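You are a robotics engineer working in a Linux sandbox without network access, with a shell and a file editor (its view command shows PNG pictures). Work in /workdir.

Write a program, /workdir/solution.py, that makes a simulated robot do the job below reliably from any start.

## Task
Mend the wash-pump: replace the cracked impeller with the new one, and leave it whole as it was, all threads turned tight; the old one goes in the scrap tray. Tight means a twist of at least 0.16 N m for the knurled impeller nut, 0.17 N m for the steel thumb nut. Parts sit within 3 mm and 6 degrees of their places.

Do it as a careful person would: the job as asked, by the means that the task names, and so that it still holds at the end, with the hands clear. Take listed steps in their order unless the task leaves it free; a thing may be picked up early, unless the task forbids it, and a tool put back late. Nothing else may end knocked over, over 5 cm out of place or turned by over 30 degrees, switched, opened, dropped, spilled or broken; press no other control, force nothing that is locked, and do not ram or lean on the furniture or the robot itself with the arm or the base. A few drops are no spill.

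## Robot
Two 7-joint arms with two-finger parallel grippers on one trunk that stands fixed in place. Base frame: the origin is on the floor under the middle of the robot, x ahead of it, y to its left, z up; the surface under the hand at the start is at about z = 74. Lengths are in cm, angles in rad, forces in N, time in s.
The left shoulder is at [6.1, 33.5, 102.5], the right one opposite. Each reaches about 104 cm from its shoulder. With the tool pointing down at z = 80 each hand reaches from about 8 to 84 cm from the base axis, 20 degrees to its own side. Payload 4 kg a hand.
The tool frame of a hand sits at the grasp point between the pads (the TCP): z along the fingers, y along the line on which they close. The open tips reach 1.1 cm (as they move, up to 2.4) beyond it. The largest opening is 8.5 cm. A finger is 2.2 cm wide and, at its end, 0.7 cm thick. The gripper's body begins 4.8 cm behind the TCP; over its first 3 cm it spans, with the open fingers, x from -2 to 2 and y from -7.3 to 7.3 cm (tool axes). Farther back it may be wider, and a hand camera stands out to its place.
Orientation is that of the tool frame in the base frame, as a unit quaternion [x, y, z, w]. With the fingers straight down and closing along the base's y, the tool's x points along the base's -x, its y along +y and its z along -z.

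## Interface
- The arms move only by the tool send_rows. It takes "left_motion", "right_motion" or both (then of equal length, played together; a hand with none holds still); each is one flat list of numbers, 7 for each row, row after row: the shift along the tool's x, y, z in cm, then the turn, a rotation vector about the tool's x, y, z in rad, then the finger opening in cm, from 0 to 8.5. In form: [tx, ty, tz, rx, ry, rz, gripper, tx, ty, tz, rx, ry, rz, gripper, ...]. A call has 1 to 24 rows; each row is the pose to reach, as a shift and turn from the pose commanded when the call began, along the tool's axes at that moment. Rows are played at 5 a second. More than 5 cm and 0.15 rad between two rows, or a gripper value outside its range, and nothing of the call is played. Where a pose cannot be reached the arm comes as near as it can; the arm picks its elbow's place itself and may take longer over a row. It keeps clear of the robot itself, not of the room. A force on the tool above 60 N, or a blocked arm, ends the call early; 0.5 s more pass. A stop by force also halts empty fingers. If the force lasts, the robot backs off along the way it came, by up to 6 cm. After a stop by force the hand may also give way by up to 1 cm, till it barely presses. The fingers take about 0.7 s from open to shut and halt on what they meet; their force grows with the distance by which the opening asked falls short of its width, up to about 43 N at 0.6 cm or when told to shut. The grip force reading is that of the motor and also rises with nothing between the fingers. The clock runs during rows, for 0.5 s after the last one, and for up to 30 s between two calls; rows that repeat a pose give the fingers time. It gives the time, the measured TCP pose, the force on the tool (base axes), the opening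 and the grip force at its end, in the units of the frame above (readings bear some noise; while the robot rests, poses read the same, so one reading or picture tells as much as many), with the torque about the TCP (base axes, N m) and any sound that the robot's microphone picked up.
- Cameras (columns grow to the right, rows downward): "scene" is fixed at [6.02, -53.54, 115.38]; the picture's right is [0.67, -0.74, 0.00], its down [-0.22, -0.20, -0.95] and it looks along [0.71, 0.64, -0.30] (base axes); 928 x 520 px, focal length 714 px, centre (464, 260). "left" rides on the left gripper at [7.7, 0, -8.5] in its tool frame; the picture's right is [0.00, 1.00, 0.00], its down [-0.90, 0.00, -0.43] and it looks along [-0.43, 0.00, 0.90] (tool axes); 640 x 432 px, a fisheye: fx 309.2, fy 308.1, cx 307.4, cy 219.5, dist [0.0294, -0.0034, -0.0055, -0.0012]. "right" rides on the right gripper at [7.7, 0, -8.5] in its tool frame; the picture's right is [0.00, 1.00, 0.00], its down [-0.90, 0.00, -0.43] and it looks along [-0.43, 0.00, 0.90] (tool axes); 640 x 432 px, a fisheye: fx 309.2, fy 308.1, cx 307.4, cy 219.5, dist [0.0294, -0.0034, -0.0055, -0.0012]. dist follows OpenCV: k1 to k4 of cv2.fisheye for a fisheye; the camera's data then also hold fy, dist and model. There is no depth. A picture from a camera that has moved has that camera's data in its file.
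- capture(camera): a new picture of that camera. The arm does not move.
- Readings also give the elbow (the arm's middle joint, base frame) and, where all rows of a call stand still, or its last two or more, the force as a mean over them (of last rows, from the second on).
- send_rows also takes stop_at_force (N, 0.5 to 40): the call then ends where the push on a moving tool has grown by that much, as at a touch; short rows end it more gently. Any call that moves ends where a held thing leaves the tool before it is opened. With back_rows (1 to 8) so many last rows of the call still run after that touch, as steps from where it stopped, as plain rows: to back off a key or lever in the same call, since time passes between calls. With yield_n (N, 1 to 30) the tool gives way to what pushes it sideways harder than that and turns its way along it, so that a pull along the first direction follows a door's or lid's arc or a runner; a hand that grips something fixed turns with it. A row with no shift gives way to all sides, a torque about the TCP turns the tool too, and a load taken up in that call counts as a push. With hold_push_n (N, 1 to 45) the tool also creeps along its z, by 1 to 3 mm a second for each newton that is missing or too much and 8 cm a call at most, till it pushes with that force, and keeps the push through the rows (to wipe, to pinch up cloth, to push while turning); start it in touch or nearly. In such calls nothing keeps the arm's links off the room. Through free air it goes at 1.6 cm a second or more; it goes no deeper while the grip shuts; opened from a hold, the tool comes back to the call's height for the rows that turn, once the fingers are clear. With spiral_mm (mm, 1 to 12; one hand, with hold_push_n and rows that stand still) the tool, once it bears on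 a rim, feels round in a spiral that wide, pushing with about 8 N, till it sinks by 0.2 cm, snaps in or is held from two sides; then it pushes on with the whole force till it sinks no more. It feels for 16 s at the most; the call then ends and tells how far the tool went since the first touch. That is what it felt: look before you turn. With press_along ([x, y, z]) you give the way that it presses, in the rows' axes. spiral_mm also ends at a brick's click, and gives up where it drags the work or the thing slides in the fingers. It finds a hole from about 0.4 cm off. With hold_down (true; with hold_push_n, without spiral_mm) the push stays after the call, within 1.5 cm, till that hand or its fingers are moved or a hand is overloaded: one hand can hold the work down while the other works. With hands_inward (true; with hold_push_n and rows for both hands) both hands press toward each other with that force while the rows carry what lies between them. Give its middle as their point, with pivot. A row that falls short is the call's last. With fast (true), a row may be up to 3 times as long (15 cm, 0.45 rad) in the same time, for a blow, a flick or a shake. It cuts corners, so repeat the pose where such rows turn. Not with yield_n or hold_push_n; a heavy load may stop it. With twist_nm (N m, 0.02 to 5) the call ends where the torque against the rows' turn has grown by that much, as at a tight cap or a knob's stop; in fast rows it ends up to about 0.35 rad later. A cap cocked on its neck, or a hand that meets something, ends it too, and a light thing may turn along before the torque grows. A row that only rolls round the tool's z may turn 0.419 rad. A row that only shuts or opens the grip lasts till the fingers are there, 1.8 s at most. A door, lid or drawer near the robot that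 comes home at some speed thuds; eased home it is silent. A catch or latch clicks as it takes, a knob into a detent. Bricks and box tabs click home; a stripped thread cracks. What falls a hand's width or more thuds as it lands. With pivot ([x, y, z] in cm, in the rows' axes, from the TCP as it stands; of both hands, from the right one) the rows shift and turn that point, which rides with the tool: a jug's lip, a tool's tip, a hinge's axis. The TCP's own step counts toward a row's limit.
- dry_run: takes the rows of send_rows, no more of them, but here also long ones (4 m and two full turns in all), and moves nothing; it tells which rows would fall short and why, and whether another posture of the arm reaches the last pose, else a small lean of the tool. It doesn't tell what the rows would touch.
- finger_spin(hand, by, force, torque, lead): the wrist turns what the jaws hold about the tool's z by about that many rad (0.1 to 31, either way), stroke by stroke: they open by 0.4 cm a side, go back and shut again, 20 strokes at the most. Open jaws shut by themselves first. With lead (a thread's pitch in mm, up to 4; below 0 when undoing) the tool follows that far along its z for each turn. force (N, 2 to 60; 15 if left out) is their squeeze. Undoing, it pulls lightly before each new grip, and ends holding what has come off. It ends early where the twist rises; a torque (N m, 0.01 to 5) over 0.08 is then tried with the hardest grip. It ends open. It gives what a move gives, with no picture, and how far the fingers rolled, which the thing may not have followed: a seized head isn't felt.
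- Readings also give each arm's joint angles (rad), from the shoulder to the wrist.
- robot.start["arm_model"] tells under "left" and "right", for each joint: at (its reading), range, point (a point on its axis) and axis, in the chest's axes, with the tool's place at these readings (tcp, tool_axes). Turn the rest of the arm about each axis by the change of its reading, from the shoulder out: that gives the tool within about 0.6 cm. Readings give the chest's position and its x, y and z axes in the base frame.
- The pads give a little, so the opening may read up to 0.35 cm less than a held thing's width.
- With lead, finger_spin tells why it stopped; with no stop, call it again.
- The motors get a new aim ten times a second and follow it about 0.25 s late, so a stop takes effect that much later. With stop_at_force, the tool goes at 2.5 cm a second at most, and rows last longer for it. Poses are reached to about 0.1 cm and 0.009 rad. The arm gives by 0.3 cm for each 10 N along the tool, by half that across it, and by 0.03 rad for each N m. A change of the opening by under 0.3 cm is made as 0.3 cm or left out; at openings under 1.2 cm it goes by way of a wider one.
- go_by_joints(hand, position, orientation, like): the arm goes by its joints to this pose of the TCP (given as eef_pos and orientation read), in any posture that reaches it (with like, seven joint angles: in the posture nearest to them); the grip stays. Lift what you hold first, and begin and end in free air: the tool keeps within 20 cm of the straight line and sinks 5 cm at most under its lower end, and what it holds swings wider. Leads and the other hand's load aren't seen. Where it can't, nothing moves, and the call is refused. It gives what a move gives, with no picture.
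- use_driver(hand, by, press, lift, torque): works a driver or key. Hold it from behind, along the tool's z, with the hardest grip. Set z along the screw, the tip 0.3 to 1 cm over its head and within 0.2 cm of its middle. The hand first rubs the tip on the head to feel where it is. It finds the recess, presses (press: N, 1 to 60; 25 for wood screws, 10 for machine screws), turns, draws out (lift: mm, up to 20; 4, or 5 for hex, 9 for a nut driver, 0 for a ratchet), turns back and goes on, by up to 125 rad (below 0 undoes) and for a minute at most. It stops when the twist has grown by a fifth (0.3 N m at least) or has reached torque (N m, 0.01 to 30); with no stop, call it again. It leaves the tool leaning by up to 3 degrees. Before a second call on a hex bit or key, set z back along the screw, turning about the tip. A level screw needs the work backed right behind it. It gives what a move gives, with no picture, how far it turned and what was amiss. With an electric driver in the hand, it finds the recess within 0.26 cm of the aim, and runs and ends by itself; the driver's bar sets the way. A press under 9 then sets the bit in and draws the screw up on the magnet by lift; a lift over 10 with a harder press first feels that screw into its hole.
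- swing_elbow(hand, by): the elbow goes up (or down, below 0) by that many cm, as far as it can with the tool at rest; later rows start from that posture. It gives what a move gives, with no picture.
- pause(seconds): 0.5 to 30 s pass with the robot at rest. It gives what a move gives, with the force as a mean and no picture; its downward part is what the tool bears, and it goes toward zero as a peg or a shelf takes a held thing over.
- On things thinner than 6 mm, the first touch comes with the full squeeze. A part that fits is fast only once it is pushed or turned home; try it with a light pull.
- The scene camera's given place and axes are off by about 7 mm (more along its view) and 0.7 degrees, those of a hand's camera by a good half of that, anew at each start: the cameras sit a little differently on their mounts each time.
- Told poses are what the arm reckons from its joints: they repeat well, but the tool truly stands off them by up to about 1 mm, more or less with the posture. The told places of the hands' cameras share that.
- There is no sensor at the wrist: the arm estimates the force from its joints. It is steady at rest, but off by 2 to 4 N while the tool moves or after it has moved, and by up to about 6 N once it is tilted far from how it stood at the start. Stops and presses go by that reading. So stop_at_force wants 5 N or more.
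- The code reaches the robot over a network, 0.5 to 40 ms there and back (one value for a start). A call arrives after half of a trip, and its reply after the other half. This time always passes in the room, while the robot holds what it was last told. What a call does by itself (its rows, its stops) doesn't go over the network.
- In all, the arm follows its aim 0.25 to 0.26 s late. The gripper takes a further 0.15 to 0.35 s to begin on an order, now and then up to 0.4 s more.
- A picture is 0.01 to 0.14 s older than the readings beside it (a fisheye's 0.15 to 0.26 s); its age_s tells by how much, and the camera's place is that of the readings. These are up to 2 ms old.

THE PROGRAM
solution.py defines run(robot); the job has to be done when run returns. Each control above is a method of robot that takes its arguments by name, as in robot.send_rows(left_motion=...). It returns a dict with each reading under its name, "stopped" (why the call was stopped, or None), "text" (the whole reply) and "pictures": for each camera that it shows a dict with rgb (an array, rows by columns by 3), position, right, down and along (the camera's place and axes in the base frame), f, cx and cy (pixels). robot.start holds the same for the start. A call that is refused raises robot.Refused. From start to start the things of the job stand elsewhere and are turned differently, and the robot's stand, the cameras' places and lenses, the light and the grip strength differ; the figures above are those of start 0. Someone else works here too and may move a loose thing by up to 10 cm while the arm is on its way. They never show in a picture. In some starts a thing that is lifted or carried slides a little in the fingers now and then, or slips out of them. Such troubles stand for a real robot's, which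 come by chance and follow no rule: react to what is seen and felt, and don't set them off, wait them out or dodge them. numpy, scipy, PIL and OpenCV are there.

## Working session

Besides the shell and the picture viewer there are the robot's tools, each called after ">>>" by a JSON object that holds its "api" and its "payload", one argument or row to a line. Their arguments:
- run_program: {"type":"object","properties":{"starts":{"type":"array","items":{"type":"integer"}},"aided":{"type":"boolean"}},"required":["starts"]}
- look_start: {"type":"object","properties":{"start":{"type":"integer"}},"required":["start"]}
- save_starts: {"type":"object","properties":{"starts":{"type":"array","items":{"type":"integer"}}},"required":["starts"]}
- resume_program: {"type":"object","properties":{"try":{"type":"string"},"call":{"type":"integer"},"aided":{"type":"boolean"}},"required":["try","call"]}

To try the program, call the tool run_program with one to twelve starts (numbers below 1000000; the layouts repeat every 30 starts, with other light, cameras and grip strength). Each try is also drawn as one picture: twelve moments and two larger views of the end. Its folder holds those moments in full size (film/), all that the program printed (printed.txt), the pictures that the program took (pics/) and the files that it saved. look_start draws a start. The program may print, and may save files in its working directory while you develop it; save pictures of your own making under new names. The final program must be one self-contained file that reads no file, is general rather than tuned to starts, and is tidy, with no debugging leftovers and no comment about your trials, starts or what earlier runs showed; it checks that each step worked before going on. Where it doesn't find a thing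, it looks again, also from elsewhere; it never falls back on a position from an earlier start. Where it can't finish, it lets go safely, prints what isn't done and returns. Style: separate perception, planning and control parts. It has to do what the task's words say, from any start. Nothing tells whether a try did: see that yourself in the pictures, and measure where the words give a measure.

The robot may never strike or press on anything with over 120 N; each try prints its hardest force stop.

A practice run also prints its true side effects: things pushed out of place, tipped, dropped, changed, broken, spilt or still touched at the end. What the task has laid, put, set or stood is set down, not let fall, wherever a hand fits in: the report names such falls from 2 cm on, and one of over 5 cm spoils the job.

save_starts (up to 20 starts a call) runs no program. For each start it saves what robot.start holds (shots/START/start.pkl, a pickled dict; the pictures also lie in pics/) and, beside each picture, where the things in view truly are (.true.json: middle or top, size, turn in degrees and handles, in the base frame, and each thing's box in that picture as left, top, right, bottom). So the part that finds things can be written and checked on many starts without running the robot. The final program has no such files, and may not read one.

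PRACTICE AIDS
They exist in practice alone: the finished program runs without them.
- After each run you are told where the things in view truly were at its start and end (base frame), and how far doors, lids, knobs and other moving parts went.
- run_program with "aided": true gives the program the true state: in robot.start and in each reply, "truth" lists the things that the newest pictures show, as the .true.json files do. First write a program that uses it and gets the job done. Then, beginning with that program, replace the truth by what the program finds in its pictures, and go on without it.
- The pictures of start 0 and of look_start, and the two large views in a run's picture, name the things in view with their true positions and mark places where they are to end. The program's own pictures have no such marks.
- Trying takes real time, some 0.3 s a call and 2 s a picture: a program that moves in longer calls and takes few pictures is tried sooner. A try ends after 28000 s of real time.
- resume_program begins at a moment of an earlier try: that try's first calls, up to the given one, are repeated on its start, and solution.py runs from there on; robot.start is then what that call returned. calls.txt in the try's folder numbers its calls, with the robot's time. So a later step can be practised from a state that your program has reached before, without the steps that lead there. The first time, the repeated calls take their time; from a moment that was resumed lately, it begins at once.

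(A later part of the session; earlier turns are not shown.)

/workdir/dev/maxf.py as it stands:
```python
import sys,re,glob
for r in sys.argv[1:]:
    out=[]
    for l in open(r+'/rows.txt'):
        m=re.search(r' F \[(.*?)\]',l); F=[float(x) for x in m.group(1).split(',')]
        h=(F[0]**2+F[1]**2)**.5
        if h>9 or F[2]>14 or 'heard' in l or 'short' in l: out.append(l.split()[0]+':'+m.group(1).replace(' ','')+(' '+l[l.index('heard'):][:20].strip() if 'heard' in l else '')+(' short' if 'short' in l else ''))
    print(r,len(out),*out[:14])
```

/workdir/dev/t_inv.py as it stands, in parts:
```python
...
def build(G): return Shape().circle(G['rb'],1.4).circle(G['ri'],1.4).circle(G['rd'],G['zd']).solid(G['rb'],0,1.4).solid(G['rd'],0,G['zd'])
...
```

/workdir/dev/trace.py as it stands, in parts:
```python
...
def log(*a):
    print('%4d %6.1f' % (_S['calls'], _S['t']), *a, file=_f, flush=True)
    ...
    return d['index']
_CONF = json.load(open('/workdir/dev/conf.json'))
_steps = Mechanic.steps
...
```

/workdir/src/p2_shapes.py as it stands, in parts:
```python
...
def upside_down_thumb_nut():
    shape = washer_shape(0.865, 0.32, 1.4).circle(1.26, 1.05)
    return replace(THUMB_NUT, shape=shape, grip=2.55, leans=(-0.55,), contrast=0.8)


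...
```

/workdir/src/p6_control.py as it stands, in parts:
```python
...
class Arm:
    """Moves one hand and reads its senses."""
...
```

```bash
cd /workdir; grep ' search\|DROPPED\|!\|tipping_place\|put_down\|sees_standing .*False' runs/026_start3/trace.txt | sed -E 's/thumb nut 1 (P\[[^]]*\] [^ ]* )?//' | cut -c1-150; python3 dev/maxf.py runs/026_start3
```

```text
 132  902.6 search -> None P[62.71 -29.93 74.00] 39.7/0.0 lie 2 true [62.6, -30.3, 75.2] -53/90
 142  923.2 tipping_place -> [61.20 -31.60 74.00] S(-2.51 1.32) 
 162  955.8 search -> None P[61.85 -31.00 74.00] 0.0/0.0 lie 0 true [61.8, -31.2, 74.7] -49/0
 178  986.2 DROPPED 6 0.7
 191 1001.8 search -> None P[69.70 -31.83 74.00] -151.9/0.0 lie 1 
 199 1017.3 tipping_place -> [61.20 -31.60 74.00] S(-2.51 1.32) 
 223 1056.6 search -> None P[63.77 -30.42 74.00] 33.3/0.0 lie 2 true [63.6, -30.8, 75.2] -57/90
 232 1077.2 tipping_place -> [61.20 -31.60 74.00] S(-2.51 1.32) 
 251 1111.2 search -> None P[62.36 -30.50 74.00] 0.0/0.0 lie 0 true [62.3, -30.8, 74.7] -17/0
 266 1141.9 DROPPED 6 0.75
 280 1158.0 search -> None P[69.15 -31.00 74.00] -151.3/0.0 lie 1 true [69.2, -31.3, 74.7] 54/180
 288 1173.0 tipping_place -> [61.20 -31.60 74.00] S(-2.51 1.32) 
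 309 1211.0 search -> None P[62.59 -28.87 74.00] 39.1/0.0 lie 2 true [62.5, -29.3, 75.2] -52/90
 317 1229.6 tipping_place -> [61.20 -31.60 74.00] S(-2.51 1.32) 
 336 1261.7 search -> None P[62.22 -30.52 74.00] 0.0/0.0 lie 0 true [62.2, -30.8, 74.7] -92/0
 351 1292.9 DROPPED 6 0.65
 365 1309.3 search -> None P[69.48 -32.04 74.00] -151.4/0.0 lie 1 true [69.5, -32.4, 74.7] 161/180
 377 1328.3 tipping_place -> [61.20 -31.60 74.00] S(-2.51 1.32) 
 397 1365.1 search -> None P[63.40 -30.10 74.00] 39.0/0.0 lie 2 true [63.2, -30.5, 75.2] -52/90
 405 1383.4 tipping_place -> [61.20 -31.60 74.00] S(-2.51 1.32) 
 425 1416.6 search -> None P[62.33 -30.49 74.00] 0.0/0.0 lie 0 true [62.3, -30.8, 74.7] -118/0
 439 1445.8 DROPPED 5 0.9
 453 1462.0 search -> None P[69.63 -32.18 74.00] -151.9/0.0 lie 1 true [69.7, -32.5, 74.7] 169/180
 465 1481.2 tipping_place -> [61.20 -31.60 74.00] S(-2.51 1.32) 
 486 1517.2 search -> None P[63.44 -29.98 74.00] 35.8/0.0 lie 2 true [63.3, -30.4, 75.2] 125/90
 496 1537.8 tipping_place -> [61.20 -31.60 74.00] S(-2.51 1.32) 
 516 1568.8 search -> None P[62.23 -30.53 74.00] 0.0/0.0 lie 0 true [62.2, -30.8, 74.7] -164/0
 538 1606.5 put_down [72.80 -27.60 74.00] -> None 
runs/026_start3 4 177:0.4,-0.1,-1.6 short 265:-1.0,0.6,-3.2 short 350:-1.9,-0.3,-0.5 short 438:0.9,-2.1,-1.4 short
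```

```bash
cd /workdir; sed -i 's/leans=(-0.55,), contrast=0.8/leans=(-0.2,), contrast=0.8/' src/p2_shapes.py
sed -i "s#^_CONF = json.load(open('/workdir/dev/conf.json'))#_CONF = json.loads('@CONF@')#" dev/trace.py
cat > dev/build.sh <<'E'
#!/bin/sh
# build.sh            final program
# build.sh '{json}'   traced program with that configuration
cd /workdir
if [ -z "$1" ]; then cat src/p*.py > solution.py; else cat src/p*.py dev/trace.py | sed "s|@CONF@|$1|" > solution.py; fi
python3 -m py_compile solution.py && (python3 -m pyflakes solution.py 2>/dev/null | head); wc -l solution.py
E
dev/build.sh '{}'; grep -n '_CONF = ' solution.py
```

```text
2053 solution.py
2022:_CONF = json.loads('{}')
```

>>> {"api": "run_program", "payload": {
  "starts": [31,39,47,48,50,51,52,53,54,55,57,59]
}}

```text
start 31: the program ran to its end; ended at 1726 s after 1018 calls; force stops 0; side effects: none; picture: runs/027_start31/film.png
truly, at the start (base frame, cm): wash pump motor middle [60.1, -15.5, 80.0], turned -83.0 degrees; new impeller middle [60.4, -30.4, 74.9], turned -86.0 degrees; diffuser ring middle [60.1, -15.5, 82.6], turned -83.0 degrees; pump cover middle [60.4, -15.5, 86.2], turned -83.0 degrees; steel thumb nut middle [65.9, -14.8, 84.9], turned -83.0 degrees; steel thumb nut middle [56.7, -10.8, 84.9], turned -83.0 degrees; steel thumb nut middle [57.8, -20.8, 84.9], turned -83.0 degrees; scrap top [80.1, 12.3, 74.4], turned -73.0 degrees
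truly, at the end (base frame, cm): wash pump motor middle [60.2, -15.5, 80.0], turned -84.0 degrees; new impeller middle [60.3, -15.5, 82.8], turned -87.0 degrees; diffuser ring middle [60.4, -15.4, 82.6], turned -83.0 degrees; pump cover middle [60.6, -15.5, 86.2], turned -84.0 degrees; knurled impeller nut middle [60.2, -15.5, 85.1], turned 87.0 degrees; steel thumb nut middle [66.0, -14.9, 84.9], turned -12.0 degrees; steel thumb nut middle [56.8, -10.8, 84.9], turned 135.0 degrees; steel thumb nut middle [57.9, -20.8, 84.8], turned 82.0 degrees; cracked impeller middle [78.5, 11.9, 75.3], turned -124.0 degrees; scrap top [80.1, 12.3, 74.4], turned -73.0 degrees
truly, parts that move: white mailer tuck flap turns from 90 (shut) to 0 (open) degrees: -0 at the start, -0 to -0 on the way, -0 at the end; white mailer left lid wing turns from 90 (shut) to 0 (open) degrees: 0 at the start, 0 to 0 on the way, 0 at the end; white mailer lid turns from 90 (shut) to 0 (open) degrees: -0 at the start, -0 to -0 on the way, -0 at the end; white mailer right lid wing turns from 90 (shut) to 0 (open) degrees: 0 at the start, 0 to 0 on the way, 0 at the end; white mailer left back ear turns from 90 (shut) to 0 (open) degrees: 0 at the start, 0 to 0 on the way, 0 at the end
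The knurled impeller nut takes a twist of 0.39 N m.
The thumb nut 1 takes a twist of 0.38 N m.
The thumb nut 2 takes a twist of 0.38 N m.
The thumb nut 3 takes a twist of 0.35 N m.
The pump is mended.

start 39: the program ran to its end; ended at 1748 s after 992 calls; force stops 0; side effects: none; picture: runs/027_start39/film.png
truly, at the start (base frame, cm): wash pump motor middle [64.9, -28.4, 80.0], turned -108.0 degrees; new impeller middle [62.0, -38.2, 74.9], turned -74.0 degrees; diffuser ring middle [64.9, -28.4, 82.6], turned -108.0 degrees; pump cover middle [65.1, -28.5, 86.2], turned -108.0 degrees; knurled impeller nut middle [64.9, -28.4, 85.1], turned -108.0 degrees; steel thumb nut middle [70.4, -30.2, 84.9], turned -108.0 degrees; steel thumb nut middle [63.7, -22.7, 84.9], turned -108.0 degrees; steel thumb nut middle [60.6, -32.3, 84.9], turned -108.0 degrees; scrap top [66.4, 4.9, 74.4], turned 145.0 degrees; scrap tray middle [66.4, 4.9, 75.4], turned 145.0 degrees
truly, at the end (base frame, cm): wash pump motor middle [65.1, -28.3, 80.0], turned -105.0 degrees; new impeller middle [65.1, -28.3, 82.8], turned -74.0 degrees; diffuser ring middle [65.2, -28.3, 82.6], turned -105.0 degrees; pump cover middle [65.3, -28.4, 86.2], turned -106.0 degrees; knurled impeller nut middle [65.1, -28.3, 85.1], turned -47.0 degrees; steel thumb nut middle [70.7, -29.8, 84.9], turned -153.0 degrees; steel thumb nut middle [63.6, -22.7, 84.9], turned 117.0 degrees; steel thumb nut middle [61.0, -32.4, 84.8], turned 91.0 degrees; cracked impeller middle [65.1, 4.3, 75.3], turned 167.0 degrees; scrap top [66.4, 4.9, 74.4], turned 145.0 degrees
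truly, parts that move: white mailer tuck flap turns from 90 (shut) to 0 (open) degrees: -0 at the start, -0 to -0 on the way, -0 at the end; white mailer left lid wing turns from 90 (shut) to 0 (open) degrees: 0 at the start, 0 to 0 on the way, 0 at the end; white mailer lid turns from 90 (shut) to 0 (open) degrees: -0 at the start, -0 to -0 on the way, -0 at the end
The knurled impeller nut takes a twist of 0.49 N m.
The thumb nut 1 takes a twist of 0.36 N m.
The thumb nut 2 takes a twist of 0.45 N m.
The thumb nut 3 takes a twist of 0.52 N m.
The pump is mended.

start 47: the program ran to its end; ended at 1646 s after 936 calls; force stops 0; side effects: none; picture: runs/027_start47/film.png
truly, at the start (base frame, cm): wash pump motor middle [65.4, -9.0, 80.0], turned -106.0 degrees; new impeller middle [54.7, -36.7, 74.9], turned -101.0 degrees; diffuser ring middle [65.4, -9.0, 82.6], turned -106.0 degrees; pump cover middle [65.7, -9.0, 86.2], turned -106.0 degrees; steel thumb nut middle [71.0, -10.6, 84.9], turned -106.0 degrees; steel thumb nut middle [64.1, -3.3, 84.9], turned -106.0 degrees; steel thumb nut middle [61.2, -12.9, 84.9], turned -106.0 degrees; scrap top [64.3, 12.0, 74.4], turned -118.0 degrees; scrap tray middle [64.3, 12.0, 75.4], turned -118.0 degrees
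truly, at the end (base frame, cm): wash pump motor middle [63.9, -9.4, 80.0], turned -106.0 degrees; new impeller middle [63.9, -9.4, 82.8], turned -103.0 degrees; diffuser ring middle [64.0, -9.3, 82.6], turned -106.0 degrees; pump cover middle [64.1, -9.4, 86.2], turned -107.0 degrees; steel thumb nut middle [69.4, -11.0, 84.9], turned -171.0 degrees; steel thumb nut middle [62.5, -3.7, 84.9], turned 95.0 degrees; steel thumb nut middle [59.7, -13.4, 84.8], turned 60.0 degrees; cracked impeller middle [63.2, 11.2, 75.3], turned 153.0 degrees; scrap top [64.3, 12.0, 74.4], turned -118.0 degrees
truly, parts that move: white mailer tuck flap turns from 90 (shut) to 0 (open) degrees: -0 at the start, -0 to -0 on the way, -0 at the end; white mailer left lid wing turns from 90 (shut) to 0 (open) degrees: 0 at the start, 0 to 0 on the way, 0 at the end; white mailer left back ear turns from 90 (shut) to 0 (open) degrees: 0 at the start, 0 to 0 on the way, 0 at the end; white mailer lid turns from 90 (shut) to 0 (open) degrees: -0 at the start, -0 to -0 on the way, -0 at the end; white mailer right lid wing turns from 90 (shut) to 0 (open) degrees: 0 at the start, 0 to 0 on the way, 0 at the end
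The knurled impeller nut takes a twist of 0.37 N m.
The thumb nut 1 takes a twist of 0.35 N m.
The thumb nut 2 takes a twist of 0.46 N m.
The thumb nut 3 takes a twist of 0.36 N m.
The pump is mended.

start 48: the program ran to its end; ended at 1687 s after 992 calls; force stops 0; side effects: none; picture: runs/027_start48/film.png
truly, at the start (base frame, cm): wash pump motor middle [66.6, -28.1, 80.9], turned -62.0 degrees; diffuser ring middle [66.5, -27.8, 83.5], turned -62.0 degrees; pump cover middle [66.5, -27.3, 87.0], turned -62.0 degrees; steel thumb nut middle [71.5, -24.8, 85.7], turned -62.0 degrees; steel thumb nut middle [61.4, -24.5, 85.1], turned -62.0 degrees; steel thumb nut middle [66.1, -33.3, 86.4], turned -62.0 degrees; scrap top [67.2, -1.6, 74.4], turned 106.0 degrees; scrap tray middle [67.2, -1.6, 75.4], turned 106.0 degrees
truly, at the end (base frame, cm): wash pump motor middle [67.0, -28.1, 80.0], turned -61.0 degrees; diffuser ring middle [67.1, -28.0, 82.6], turned -61.0 degrees; pump cover middle [67.3, -28.0, 86.2], turned -62.0 degrees; steel thumb nut middle [72.1, -25.3, 84.9], turned -174.0 degrees; steel thumb nut middle [62.1, -25.1, 84.9], turned 174.0 degrees; steel thumb nut middle [66.9, -33.9, 84.8], turned 123.0 degrees; cracked impeller middle [65.9, -2.1, 75.3], turned 24.0 degrees; scrap top [67.2, -1.6, 74.4], turned 106.0 degrees
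truly, parts that move: white mailer tuck flap turns from 90 (shut) to 0 (open) degrees: -0 at the start, -0 to -0 on the way, -0 at the end; white mailer lid turns from 90 (shut) to 0 (open) degrees: -0 at the start, -0 to -0 on the way, -0 at the end; white mailer left lid wing turns from 90 (shut) to 0 (open) degrees: 0 at the start, 0 to 0 on the way, 0 at the end
The knurled impeller nut takes a twist of 0.32 N m.
The thumb nut 1 takes a twist of 0.28 N m.
The thumb nut 2 takes a twist of 0.30 N m.
The thumb nut 3 takes a twist of 0.32 N m.
The pump is mended.

start 50: the program ran to its end; ended at 1816 s after 1060 calls; force stops 0; side effects: none; picture: runs/027_start50/film.png
truly, at the start (base frame, cm): wash pump motor middle [70.0, -42.3, 80.9], turned -58.0 degrees; new impeller middle [67.5, -46.5, 74.9], turned -76.0 degrees; diffuser ring middle [70.4, -42.1, 83.4], turned -58.0 degrees; pump cover middle [71.1, -41.7, 87.0], turned -58.0 degrees; steel thumb nut middle [75.6, -38.9, 84.8], turned -58.0 degrees; steel thumb nut middle [65.6, -39.2, 86.2], turned -58.0 degrees; steel thumb nut middle [70.9, -47.7, 86.2], turned -58.0 degrees; scrap top [68.5, -5.4, 74.4], turned 50.0 degrees; scrap tray middle [68.5, -5.4, 75.4], turned 50.0 degrees
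truly, at the end (base frame, cm): wash pump motor middle [70.4, -42.5, 80.0], turned -59.0 degrees; diffuser ring middle [70.5, -42.3, 82.6], turned -59.0 degrees; pump cover middle [70.7, -42.3, 86.2], turned -60.0 degrees; steel thumb nut middle [75.4, -39.5, 84.9], turned 163.0 degrees; steel thumb nut middle [65.4, -39.6, 84.9], turned -156.0 degrees; steel thumb nut middle [70.5, -48.3, 84.8], turned 136.0 degrees; cracked impeller middle [67.3, -5.9, 75.3], turned -20.0 degrees; scrap top [68.5, -5.4, 74.4], turned 50.0 degrees
truly, parts that move: white mailer tuck flap turns from 90 (shut) to 0 (open) degrees: -0 at the start, -0 to -0 on the way, -0 at the end; white mailer lid turns from 90 (shut) to 0 (open) degrees: -0 at the start, -0 to -0 on the way, -0 at the end
The knurled impeller nut takes a twist of 0.30 N m.
Trying again (thumb nut 1: it is not in the fingers).
The thumb nut 1 takes a twist of 0.33 N m.
The thumb nut 2 takes a twist of 0.27 N m.
The thumb nut 3 takes a twist of 0.43 N m.
The pump is mended.

start 51: the program ran to its end; ended at 1766 s after 1027 calls; force stops 0; side effects: none; picture: runs/027_start51/film.png
truly, at the start (base frame, cm): wash pump motor middle [64.0, -3.5, 80.0], turned -48.0 degrees; new impeller middle [67.4, -26.7, 74.9], turned -97.0 degrees; diffuser ring middle [64.0, -3.5, 82.6], turned -48.0 degrees; pump cover middle [64.1, -3.3, 86.2], turned -48.0 degrees; steel thumb nut middle [68.2, 0.4, 84.9], turned -48.0 degrees; steel thumb nut middle [58.4, -1.7, 84.9], turned -48.0 degrees; steel thumb nut middle [65.2, -9.1, 84.9], turned -48.0 degrees; scrap top [62.4, 27.5, 74.4], turned -53.0 degrees; scrap tray middle [62.4, 27.5, 75.4], turned -53.0 degrees
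truly, at the end (base frame, cm): wash pump motor middle [64.2, -3.3, 80.0], turned -47.0 degrees; new impeller middle [64.2, -3.3, 82.8], turned -104.0 degrees; diffuser ring middle [64.2, -3.1, 82.6], turned -47.0 degrees; pump cover middle [64.4, -3.1, 86.2], turned -48.0 degrees; steel thumb nut middle [68.4, 0.7, 84.9], turned 161.0 degrees; steel thumb nut middle [58.6, -1.6, 84.9], turned 28.0 degrees; steel thumb nut middle [65.5, -8.9, 84.8], turned 176.0 degrees; cracked impeller middle [61.0, 26.2, 75.3], turned -111.0 degrees; scrap top [62.3, 27.5, 74.4], turned -53.0 degrees; scrap tray middle [62.3, 27.5, 75.4], turned -53.0 degrees
truly, parts that move: white mailer tuck flap turns from 90 (shut) to 0 (open) degrees: -0 at the start, -0 to -0 on the way, -0 at the end; white mailer left lid wing turns from 90 (shut) to 0 (open) degrees: 0 at the start, 0 to 0 on the way, 0 at the end; white mailer lid turns from 90 (shut) to 0 (open) degrees: -0 at the start, -0 to -0 on the way, -0 at the end; white mailer right lid wing turns from 90 (shut) to 0 (open) degrees: 0 at the start, 0 to 0 on the way, 0 at the end
The knurled impeller nut takes a twist of 0.40 N m.
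The thumb nut 1 takes a twist of 0.38 N m.
The thumb nut 2 takes a twist of 0.27 N m.
The thumb nut 3 takes a twist of 0.38 N m.
The pump is mended.

start 52: the program ran to its end; ended at 1869 s after 1092 calls; force stops 0; side effects: none; picture: runs/027_start52/film.png
truly, at the start (base frame, cm): wash pump motor middle [64.7, -24.3, 80.3], turned -124.0 degrees; new impeller middle [61.3, -32.7, 74.9], turned -93.0 degrees; diffuser ring middle [64.8, -24.2, 82.9], turned -124.0 degrees; pump cover middle [65.1, -24.2, 86.5], turned -124.0 degrees; steel thumb nut middle [69.7, -27.3, 85.2], turned -124.0 degrees; steel thumb nut middle [65.2, -18.3, 85.0], turned -124.0 degrees; steel thumb nut middle [59.7, -26.6, 85.5], turned -124.0 degrees; scrap top [69.2, 2.7, 74.4], turned -32.0 degrees; scrap tray middle [69.2, 2.7, 75.4], turned -32.0 degrees
truly, at the end (base frame, cm): wash pump motor middle [65.1, -24.0, 80.0], turned -124.0 degrees; new impeller middle [65.1, -23.9, 82.8], turned -92.0 degrees; diffuser ring middle [65.2, -23.9, 82.6], turned -121.0 degrees; pump cover middle [65.3, -24.2, 86.2], turned -124.0 degrees; steel thumb nut middle [69.9, -27.2, 84.9], turned -90.0 degrees; steel thumb nut middle [65.5, -18.2, 84.9], turned -63.0 degrees; steel thumb nut middle [59.9, -26.6, 84.8], turned 44.0 degrees; cracked impeller middle [67.9, 1.9, 75.3], turned 145.0 degrees; scrap top [69.2, 2.7, 74.4], turned -32.0 degrees
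truly, parts that move: white mailer tuck flap turns from 90 (shut) to 0 (open) degrees: -0 at the start, -0 to -0 on the way, -0 at the end
Trying again (thumb nut 3: stopped in row 5 (right hand): the held thing left the tool; the commanded pose is now the measured one).
The knurled impeller nut takes a twist of 0.43 N m.
The thumb nut 1 takes a twist of 0.33 N m.
The thumb nut 2 takes a twist of 0.33 N m.
The thumb nut 3 takes a twist of 0.34 N m.
The pump is mended.

start 53: the program ran to its end; ended at 1776 s after 1018 calls; force stops 0; side effects: none; picture: runs/027_start53/film.png
truly, at the start (base frame, cm): wash pump motor middle [68.4, -4.4, 80.0], turned -75.0 degrees; new impeller middle [73.3, -29.7, 74.9], turned -93.0 degrees; diffuser ring middle [68.4, -4.4, 82.6], turned -75.0 degrees; pump cover middle [68.7, -4.4, 86.2], turned -75.0 degrees; steel thumb nut middle [74.0, -2.9, 84.9], turned -75.0 degrees; steel thumb nut middle [64.3, -0.3, 84.9], turned -75.0 degrees; steel thumb nut middle [66.9, -10.0, 84.9], turned -75.0 degrees; scrap top [77.0, 14.9, 74.4], turned -74.0 degrees
truly, at the end (base frame, cm): wash pump motor middle [69.2, -3.8, 80.0], turned -75.0 degrees; new impeller middle [69.2, -3.8, 82.8], turned -92.0 degrees; diffuser ring middle [69.3, -3.7, 82.6], turned -75.0 degrees; pump cover middle [69.5, -3.8, 86.2], turned -76.0 degrees; steel thumb nut middle [74.9, -2.4, 84.9], turned -138.0 degrees; steel thumb nut middle [65.2, 0.3, 84.9], turned -159.0 degrees; steel thumb nut middle [67.7, -9.4, 84.8], turned 63.0 degrees; cracked impeller middle [75.3, 14.3, 75.3], turned 169.0 degrees; scrap top [77.0, 14.9, 74.4], turned -74.0 degrees
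truly, parts that move: white mailer tuck flap turns from 90 (shut) to 0 (open) degrees: -0 at the start, -0 to -0 on the way, -0 at the end; white mailer left lid wing turns from 90 (shut) to 0 (open) degrees: 0 at the start, 0 to 0 on the way, 0 at the end; white mailer lid turns from 90 (shut) to 0 (open) degrees: -0 at the start, -0 to -0 on the way, -0 at the end; white mailer right lid wing turns from 90 (shut) to 0 (open) degrees: 0 at the start, 0 to 0 on the way, 0 at the end; white mailer left back ear turns from 90 (shut) to 0 (open) degrees: 0 at the start, 0 to 0 on the way, 0 at the end; white mailer back wall turns from 90 (shut) to 0 (open) degrees: -0 at the start, -0 to -0 on the way, -0 at the end
The knurled impeller nut takes a twist of 0.30 N m.
The thumb nut 1 takes a twist of 0.29 N m.
The thumb nut 2 takes a twist of 0.34 N m.
The thumb nut 3 takes a twist of 0.33 N m.
The pump is mended.

start 54: the program ran to its end; ended at 1677 s after 989 calls; force stops 0; side effects: none; picture: runs/027_start54/film.png
truly, at the start (base frame, cm): wash pump motor middle [61.9, -4.5, 80.0], turned -108.0 degrees; new impeller middle [66.2, -21.1, 74.9], turned -101.0 degrees; diffuser ring middle [61.9, -4.5, 82.6], turned -108.0 degrees; pump cover middle [62.2, -4.6, 86.2], turned -108.0 degrees; steel thumb nut middle [67.4, -6.3, 84.9], turned -108.0 degrees; steel thumb nut middle [60.7, 1.2, 84.9], turned -108.0 degrees; steel thumb nut middle [57.6, -8.4, 84.9], turned -108.0 degrees; scrap top [72.9, 16.2, 74.4], turned -57.0 degrees; wash pump leaflet middle [84.7, -23.7, 87.3], turned -93.0 degrees
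truly, at the end (base frame, cm): wash pump motor middle [61.9, -4.5, 80.0], turned -109.0 degrees; new impeller middle [61.9, -4.4, 82.8], turned -102.0 degrees; diffuser ring middle [62.0, -4.3, 82.6], turned -108.0 degrees; pump cover middle [62.2, -4.6, 86.2], turned -109.0 degrees; steel thumb nut middle [67.4, -6.3, 84.9], turned 129.0 degrees; steel thumb nut middle [60.7, 1.2, 84.9], turned 171.0 degrees; steel thumb nut middle [57.5, -8.3, 84.8], turned -50.0 degrees; cracked impeller middle [71.8, 15.3, 75.3], turned -77.0 degrees; scrap top [72.9, 16.2, 74.4], turned -57.0 degrees
truly, parts that move: white mailer tuck flap turns from 90 (shut) to 0 (open) degrees: -0 at the start, -0 to -0 on the way, -0 at the end; white mailer left lid wing turns from 90 (shut) to 0 (open) degrees: 0 at the start, 0 to 0 on the way, 0 at the end; white mailer lid turns from 90 (shut) to 0 (open) degrees: -0 at the start, -0 to -0 on the way, -0 at the end; white mailer right lid wing turns from 90 (shut) to 0 (open) degrees: 0 at the start, 0 to 0 on the way, 0 at the end; white mailer left back ear turns from 90 (shut) to 0 (open) degrees: 0 at the start, 0 to 0 on the way, 0 at the end; white mailer back wall turns from 90 (shut) to 0 (open) degrees: -0 at the start, -0 to -0 on the way, -0 at the end
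The knurled impeller nut takes a twist of 0.42 N m.
The thumb nut 1 takes a twist of 0.31 N m.
The thumb nut 2 takes a twist of 0.22 N m.
Trying again (thumb nut 3: it has slid in the fingers).
The thumb nut 3 takes a twist of 0.30 N m.
The pump is mended.

start 55: the program ran to its end; ended at 1786 s after 1054 calls; force stops 0; side effects: none; picture: runs/027_start55/film.png
truly, at the start (base frame, cm): wash pump motor middle [69.7, -8.0, 80.0], turned -49.0 degrees; new impeller middle [79.0, -31.4, 74.9], turned -77.0 degrees; diffuser ring middle [69.7, -8.0, 82.6], turned -49.0 degrees; pump cover middle [69.9, -7.9, 86.2], turned -49.0 degrees; steel thumb nut middle [74.1, -4.2, 84.9], turned -49.0 degrees; steel thumb nut middle [64.3, -6.1, 84.9], turned -49.0 degrees; steel thumb nut middle [70.8, -13.7, 84.9], turned -49.0 degrees; scrap top [61.7, 15.8, 74.4], turned -80.0 degrees; scrap tray middle [61.7, 15.8, 75.4], turned -80.0 degrees
truly, at the end (base frame, cm): wash pump motor middle [70.2, -7.7, 80.0], turned -48.0 degrees; new impeller middle [70.2, -7.7, 82.8], turned -78.0 degrees; diffuser ring middle [70.2, -7.5, 82.6], turned -48.0 degrees; pump cover middle [70.5, -7.5, 86.2], turned -48.0 degrees; steel thumb nut middle [74.5, -3.8, 84.9], turned -180.0 degrees; steel thumb nut middle [64.7, -5.9, 84.9], turned -155.0 degrees; steel thumb nut middle [71.5, -13.3, 84.8], turned 128.0 degrees; cracked impeller middle [60.8, 15.2, 75.3], turned 65.0 degrees; scrap top [61.7, 15.8, 74.4], turned -80.0 degrees
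truly, parts that move: white mailer left lid wing turns from 90 (shut) to 0 (open) degrees: 0 at the start, 0 to 0 on the way, 0 at the end; white mailer tuck flap turns from 90 (shut) to 0 (open) degrees: -0 at the start, -0 to -0 on the way, -0 at the end; white mailer lid turns from 90 (shut) to 0 (open) degrees: -0 at the start, -0 to -0 on the way, -0 at the end
The knurled impeller nut takes a twist of 0.38 N m.
The thumb nut 1 takes a twist of 0.35 N m.
The thumb nut 2 takes a twist of 0.39 N m.
The thumb nut 3 takes a twist of 0.29 N m.
The pump is mended.

start 57: the program ran to its end; ended at 1688 s after 992 calls; force stops 0; side effects: none; picture: runs/027_start57/film.png
truly, at the start (base frame, cm): wash pump motor middle [68.2, -6.7, 81.1], turned -98.0 degrees; diffuser ring middle [68.3, -6.3, 83.7], turned -98.0 degrees; pump cover middle [68.6, -5.7, 87.2], turned -98.0 degrees; steel thumb nut middle [74.1, -6.7, 86.0], turned -98.0 degrees; steel thumb nut middle [66.1, -0.6, 85.1], turned -98.0 degrees; steel thumb nut middle [64.8, -10.4, 86.8], turned -98.0 degrees; scrap top [62.3, 11.6, 74.4], turned 29.0 degrees; scrap tray middle [62.3, 11.6, 75.4], turned 29.0 degrees
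truly, at the end (base frame, cm): wash pump motor middle [68.4, -6.6, 80.0], turned -97.0 degrees; diffuser ring middle [68.5, -6.5, 82.6], turned -97.0 degrees; pump cover middle [68.7, -6.7, 86.2], turned -98.0 degrees; steel thumb nut middle [74.1, -7.3, 84.9], turned -152.0 degrees; steel thumb nut middle [66.1, -1.2, 84.9], turned 102.0 degrees; steel thumb nut middle [64.9, -11.2, 84.8], turned -2.0 degrees; cracked impeller middle [61.5, 11.1, 75.3], turned -45.0 degrees; scrap top [62.3, 11.6, 74.4], turned 29.0 degrees
The knurled impeller nut takes a twist of 0.43 N m.
The thumb nut 1 takes a twist of 0.44 N m.
The thumb nut 2 takes a twist of 0.38 N m.
The thumb nut 3 takes a twist of 0.34 N m.
The pump is mended.

start 59: the program ran to its end; ended at 1702 s after 1002 calls; force stops 0; side effects: none; picture: runs/027_start59/film.png
truly, at the start (base frame, cm): wash pump motor middle [67.5, -10.8, 80.9], turned -104.0 degrees; diffuser ring middle [67.1, -10.7, 83.5], turned -104.0 degrees; pump cover middle [66.8, -10.6, 87.1], turned -104.0 degrees; knurled impeller nut middle [66.7, -10.6, 86.0], turned -104.0 degrees; steel thumb nut middle [72.3, -12.0, 86.7], turned -104.0 degrees; steel thumb nut middle [65.2, -5.0, 85.3], turned -104.0 degrees; steel thumb nut middle [62.8, -14.8, 85.3], turned -104.0 degrees; scrap top [71.3, 16.5, 74.4], turned 106.0 degrees; scrap tray middle [71.3, 16.5, 75.4], turned 106.0 degrees
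truly, at the end (base frame, cm): wash pump motor middle [67.7, -10.8, 80.0], turned -103.0 degrees; diffuser ring middle [67.8, -10.7, 82.6], turned -103.0 degrees; pump cover middle [68.0, -10.9, 86.2], turned -104.0 degrees; steel thumb nut middle [73.4, -12.1, 84.9], turned -146.0 degrees; steel thumb nut middle [66.0, -5.2, 84.9], turned 97.0 degrees; steel thumb nut middle [63.8, -15.0, 84.8], turned -61.0 degrees; cracked impeller middle [70.1, 15.8, 75.3], turned 156.0 degrees; scrap top [71.3, 16.5, 74.4], turned 106.0 degrees
truly, parts that move: white mailer left lid wing turns from 90 (shut) to 0 (open) degrees: 0 at the start, 0 to 0 on the way, 0 at the end; white mailer tuck flap turns from 90 (shut) to 0 (open) degrees: -0 at the start, -0 to -0 on the way, -0 at the end; white mailer lid turns from 90 (shut) to 0 (open) degrees: -0 at the start, -0 to -0 on the way, -0 at the end; white mailer left back ear turns from 90 (shut) to 0 (open) degrees: 0 at the start, 0 to 0 on the way, 0 at the end
The knurled impeller nut takes a twist of 0.40 N m.
The thumb nut 1 takes a twist of 0.27 N m.
The thumb nut 2 takes a twist of 0.28 N m.
The thumb nut 3 takes a twist of 0.29 N m.
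The pump is mended.
```

```bash
cd /workdir; cp -r src src_027; python3 dev/maxf.py runs/027_*; for r in 023_start0 023_start5 023_start10 023_start12; do echo $r; grep -n 'ring' runs/$r/trace.txt | grep -v 'STEP\|hover\|fitting_stance' | sed -E 's/ F\[[^]]*\]//' | cut -c1-170 | tail -7; grep 'track_pump' runs/$r/trace.txt | tail -1 | cut -c1-120; done
```

```text
runs/027_start31 1 940:-8.2,-4.0,-0.4
runs/027_start39 1 887:-9.4,-0.3,0.9
runs/027_start47 0
runs/027_start48 1 39:9.8,-4.9,-5.4
runs/027_start50 2 50:-11.5,2.3,-10.0 51:-14.2,3.4,-5.1
runs/027_start51 0
runs/027_start52 2 38:-10.6,-2.4,-5.0 241:-0.1,-0.5,1.0 heard: thud
runs/027_start53 0
runs/027_start54 0
runs/027_start55 0
runs/027_start57 0
runs/027_start59 0
023_start0
138: 275  558.5 close_on diffuser ring P[68.53 -23.82 81.60] 135.9/0.0 -> None p[68.56, -23.79, 84.1] op 5.99 33.0 true [68.5, -23.9, 82.6] -134/0
144: 283  574.0 sees_standing diffuser ring -> True P[59.18 -15.23 74.00] 135.9/0.0 true [59.2, -15.3, 75.0] -134/0
145: 283  574.0 put_down diffuser ring [59.20 -15.20 74.00] -> None 
289: 527 1007.6 sees_standing diffuser ring -> True P[59.18 -15.20 74.00] 135.9/0.0 true [59.2, -15.3, 75.0] -134/0
291: 532 1013.9 close_on diffuser ring P[59.18 -15.20 74.00] 135.9/0.0 -> None p[59.24, -15.2, 76.48] op 5.99 33.3 true [59.2, -15.3, 75.0] -134/0
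306: 544 1030.9 sees_on_pump diffuser ring  -> True None true [68.4, -23.9, 82.6] -134/0
 896 1626.6 track_pump  -> True P[68.42 -23.80 74.00] 135.9/0.0 true [68.5, -23.9, 80.0] -134/0
023_start5
122: 262  530.0 close_on diffuser ring P[65.65 -28.26 81.60] 160.7/0.0 -> None p[65.68, -28.23, 84.03] op 6.0 19.5 true [65.7, -28.3, 82.6] -109/0
128: 270  545.3 sees_standing diffuser ring -> True P[60.85 -40.11 74.00] 159.7/0.0 true [60.9, -40.1, 75.0] -110/0
129: 270  545.3 put_down diffuser ring [60.80 -40.00 74.00] -> None 
275: 513  977.9 sees_standing diffuser ring -> True P[60.88 -40.06 74.00] 159.7/0.0 true [60.9, -40.1, 75.0] -110/0
277: 520  986.2 close_on diffuser ring P[60.88 -40.06 74.00] 159.7/0.0 -> None p[60.94, -40.09, 76.49] op 6.0 19.5 true [60.9, -40.1, 75.0] -110/0
292: 532 1002.8 sees_on_pump diffuser ring  -> True None true [65.6, -28.3, 82.6] -109/0
 928 1632.7 track_pump  -> True P[65.68 -28.27 74.00] 160.5/0.0 true [65.7, -28.3, 80.0] -110/0
023_start10
137: 289  562.3 close_on diffuser ring P[64.02 -9.38 81.60] 136.2/0.0 -> None p[64.01, -9.4, 84.09] op 6.0 21.3 true [64.1, -9.5, 82.6] -133/0
143: 297  577.4 sees_standing diffuser ring -> True P[59.63 2.33 74.00] 136.2/0.0 true [59.7, 2.3, 75.0] -133/0
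144: 297  577.4 put_down diffuser ring [59.60 2.40 74.00] -> None 
288: 568 1030.0 sees_standing diffuser ring -> True P[59.66 2.31 74.00] 136.2/0.0 true [59.7, 2.3, 75.0] -133/0
290: 573 1036.3 close_on diffuser ring P[59.66 2.31 74.00] 136.2/0.0 -> None p[59.64, 2.31, 76.5] op 6.0 24.4 true [59.7, 2.3, 75.0] -133/0
305: 587 1054.0 sees_on_pump diffuser ring  -> True None true [64.1, -9.3, 82.6] -133/0
 953 1669.8 track_pump  -> True P[64.01 -9.41 74.00] 136.1/0.0 true [64.1, -9.4, 80.0] -134/0
023_start12
137: 296  580.7 close_on diffuser ring P[68.02 -27.59 81.60] -160.4/0.0 -> None p[68.03, -27.56, 84.03] op 6.0 23.1 true [68.0, -27.5, 82.6] -70/0
143: 305  598.3 sees_standing diffuser ring -> True P[62.01 -2.01 74.00] -160.1/0.0 true [61.9, -2.0, 75.0] -70/0
144: 305  598.3 put_down diffuser ring [62.00 -2.00 74.00] -> None 
297: 597 1064.2 sees_standing diffuser ring -> True P[61.99 -2.01 74.00] -160.1/0.0 true [61.9, -2.0, 75.0] -70/0
299: 601 1071.2 close_on diffuser ring P[61.99 -2.01 74.00] -160.1/0.0 -> None p[61.98, -2.0, 76.41] op 6.0 23.3 true [61.9, -2.0, 75.0] -70/0
314: 619 1093.5 sees_on_pump diffuser ring  -> True None true [68.0, -27.6, 82.6] -70/0
 975 1680.3 track_pump  -> True P[68.05 -27.61 74.00] -160.8/0.0 true [68.0, -27.5, 80.0] -71/0
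```

View /workdir/runs/027_start50/film.png

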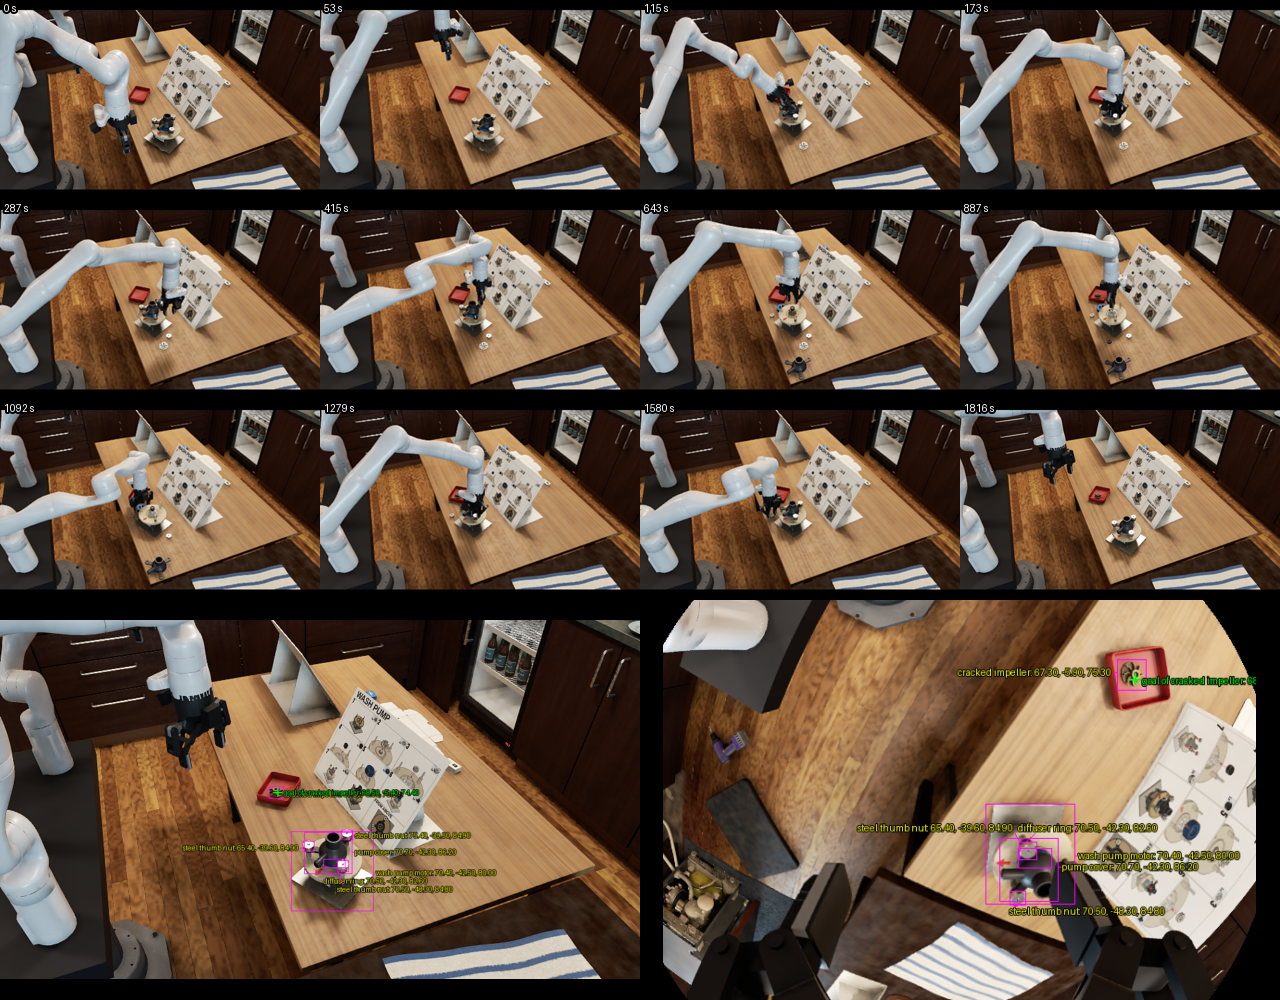

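```bash
cd /workdir; grep STEP runs/027_start31/trace.txt | sed -n '13,20p'
cat > dev/q_watch.py <<'E'
_look0 = Arm._play
def _play(self, *a, **k):
    out = _look0(self, *a, **k)
    now = [(t['name'][:9], t['centre'], t.get('yaw'), t.get('tilt')) for t in _S['truth'] if t.get('name') in ('diffuser ring', 'pump cover', 'wash pump motor')]
    if now != _S.get('watch'): log('WATCH', *sorted(now)); _S['watch'] = now
    return out
Arm._play = _play
E
dev/build.sh '{"last":17,"state":"/workdir/runs/027_start31/state_14.pkl","probe":"/workdir/dev/q_watch.py"}'; ls runs/027_start31/film | head -20
```

```text
 412  786.2 == STEP 12 fit the knurled impeller nut (1382 s)
 521  971.2 == STEP 13 fit the diffuser ring (1687 s)
 551 1008.3 == STEP 14 fit the cover (1735 s)
 572 1035.0 == STEP 15 fit the thumb nut 1 (1775 s)
 684 1225.9 == STEP 16 fit the thumb nut 2 (2168 s)
 884 1512.1 == STEP 17 fit the thumb nut 3 (2802 s)
1004 1705.3 == STEP 18 put the pump back in its place (3244 s)
1004 1705.3 == STEP 19 look over the finished pump (3244 s)
2053 solution.py
00_0s.png
01_55s.png
02_117s.png
03_172s.png
04_285s.png
05_398s.png
06_606s.png
07_832s.png
08_1027s.png
09_1200s.png
10_1477s.png
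11_1726s.png
```

>>> {"api": "resume_program", "payload": {
  "try": "027_start31",
  "call": 551,
  "aided": true
}}

```text
start 31: the program ran to its end; ended at 1750 s after 460 calls; force stops 0; side effects: none; picture: runs/028_start31/film.png
truly, at the start (base frame, cm): wash pump motor middle [60.1, -15.5, 80.0], turned -83.0 degrees; new impeller middle [60.4, -30.4, 74.9], turned -86.0 degrees; diffuser ring middle [60.1, -15.5, 82.6], turned -83.0 degrees; pump cover middle [60.4, -15.5, 86.2], turned -83.0 degrees; steel thumb nut middle [65.9, -14.8, 84.9], turned -83.0 degrees; steel thumb nut middle [56.7, -10.8, 84.9], turned -83.0 degrees; steel thumb nut middle [57.8, -20.8, 84.9], turned -83.0 degrees; scrap top [80.1, 12.3, 74.4], turned -73.0 degrees
truly, at the end (base frame, cm): wash pump motor middle [60.2, -15.5, 80.0], turned -84.0 degrees; new impeller middle [60.2, -15.6, 82.8], turned -87.0 degrees; diffuser ring middle [60.3, -15.4, 82.6], turned -83.0 degrees; pump cover middle [60.5, -15.5, 86.2], turned -84.0 degrees; knurled impeller nut middle [60.2, -15.5, 85.1], turned 88.0 degrees; steel thumb nut middle [66.0, -14.9, 84.9], turned -15.0 degrees; steel thumb nut middle [56.8, -10.8, 84.9], turned 134.0 degrees; steel thumb nut middle [57.9, -20.8, 84.8], turned 87.0 degrees; cracked impeller middle [78.5, 11.9, 75.3], turned -124.0 degrees; scrap top [80.1, 12.3, 74.4], turned -73.0 degrees
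truly, parts that move: white mailer tuck flap turns from 90 (shut) to 0 (open) degrees: -0 at the start, -0 to -0 on the way, -0 at the end; white mailer left lid wing turns from 90 (shut) to 0 (open) degrees: 0 at the start, 0 to 0 on the way, 0 at the end; white mailer lid turns from 90 (shut) to 0 (open) degrees: -0 at the start, -0 to -0 on the way, -0 at the end; white mailer left back ear turns from 90 (shut) to 0 (open) degrees: 0 at the start, 0 to 0 on the way, 0 at the end; white mailer back wall turns from 90 (shut) to 0 (open) degrees: -0 at the start, -0 to -0 on the way, -0 at the end; white mailer right lid wing turns from 90 (shut) to 0 (open) degrees: 0 at the start, 0 to 0 on the way, 0 at the end
The thumb nut 1 takes a twist of 0.31 N m.
Trying again (thumb nut 2: the fingers met something on their way down).
The thumb nut 2 takes a twist of 0.33 N m.
The thumb nut 3 takes a twist of 0.30 N m.
The pump is mended.
```

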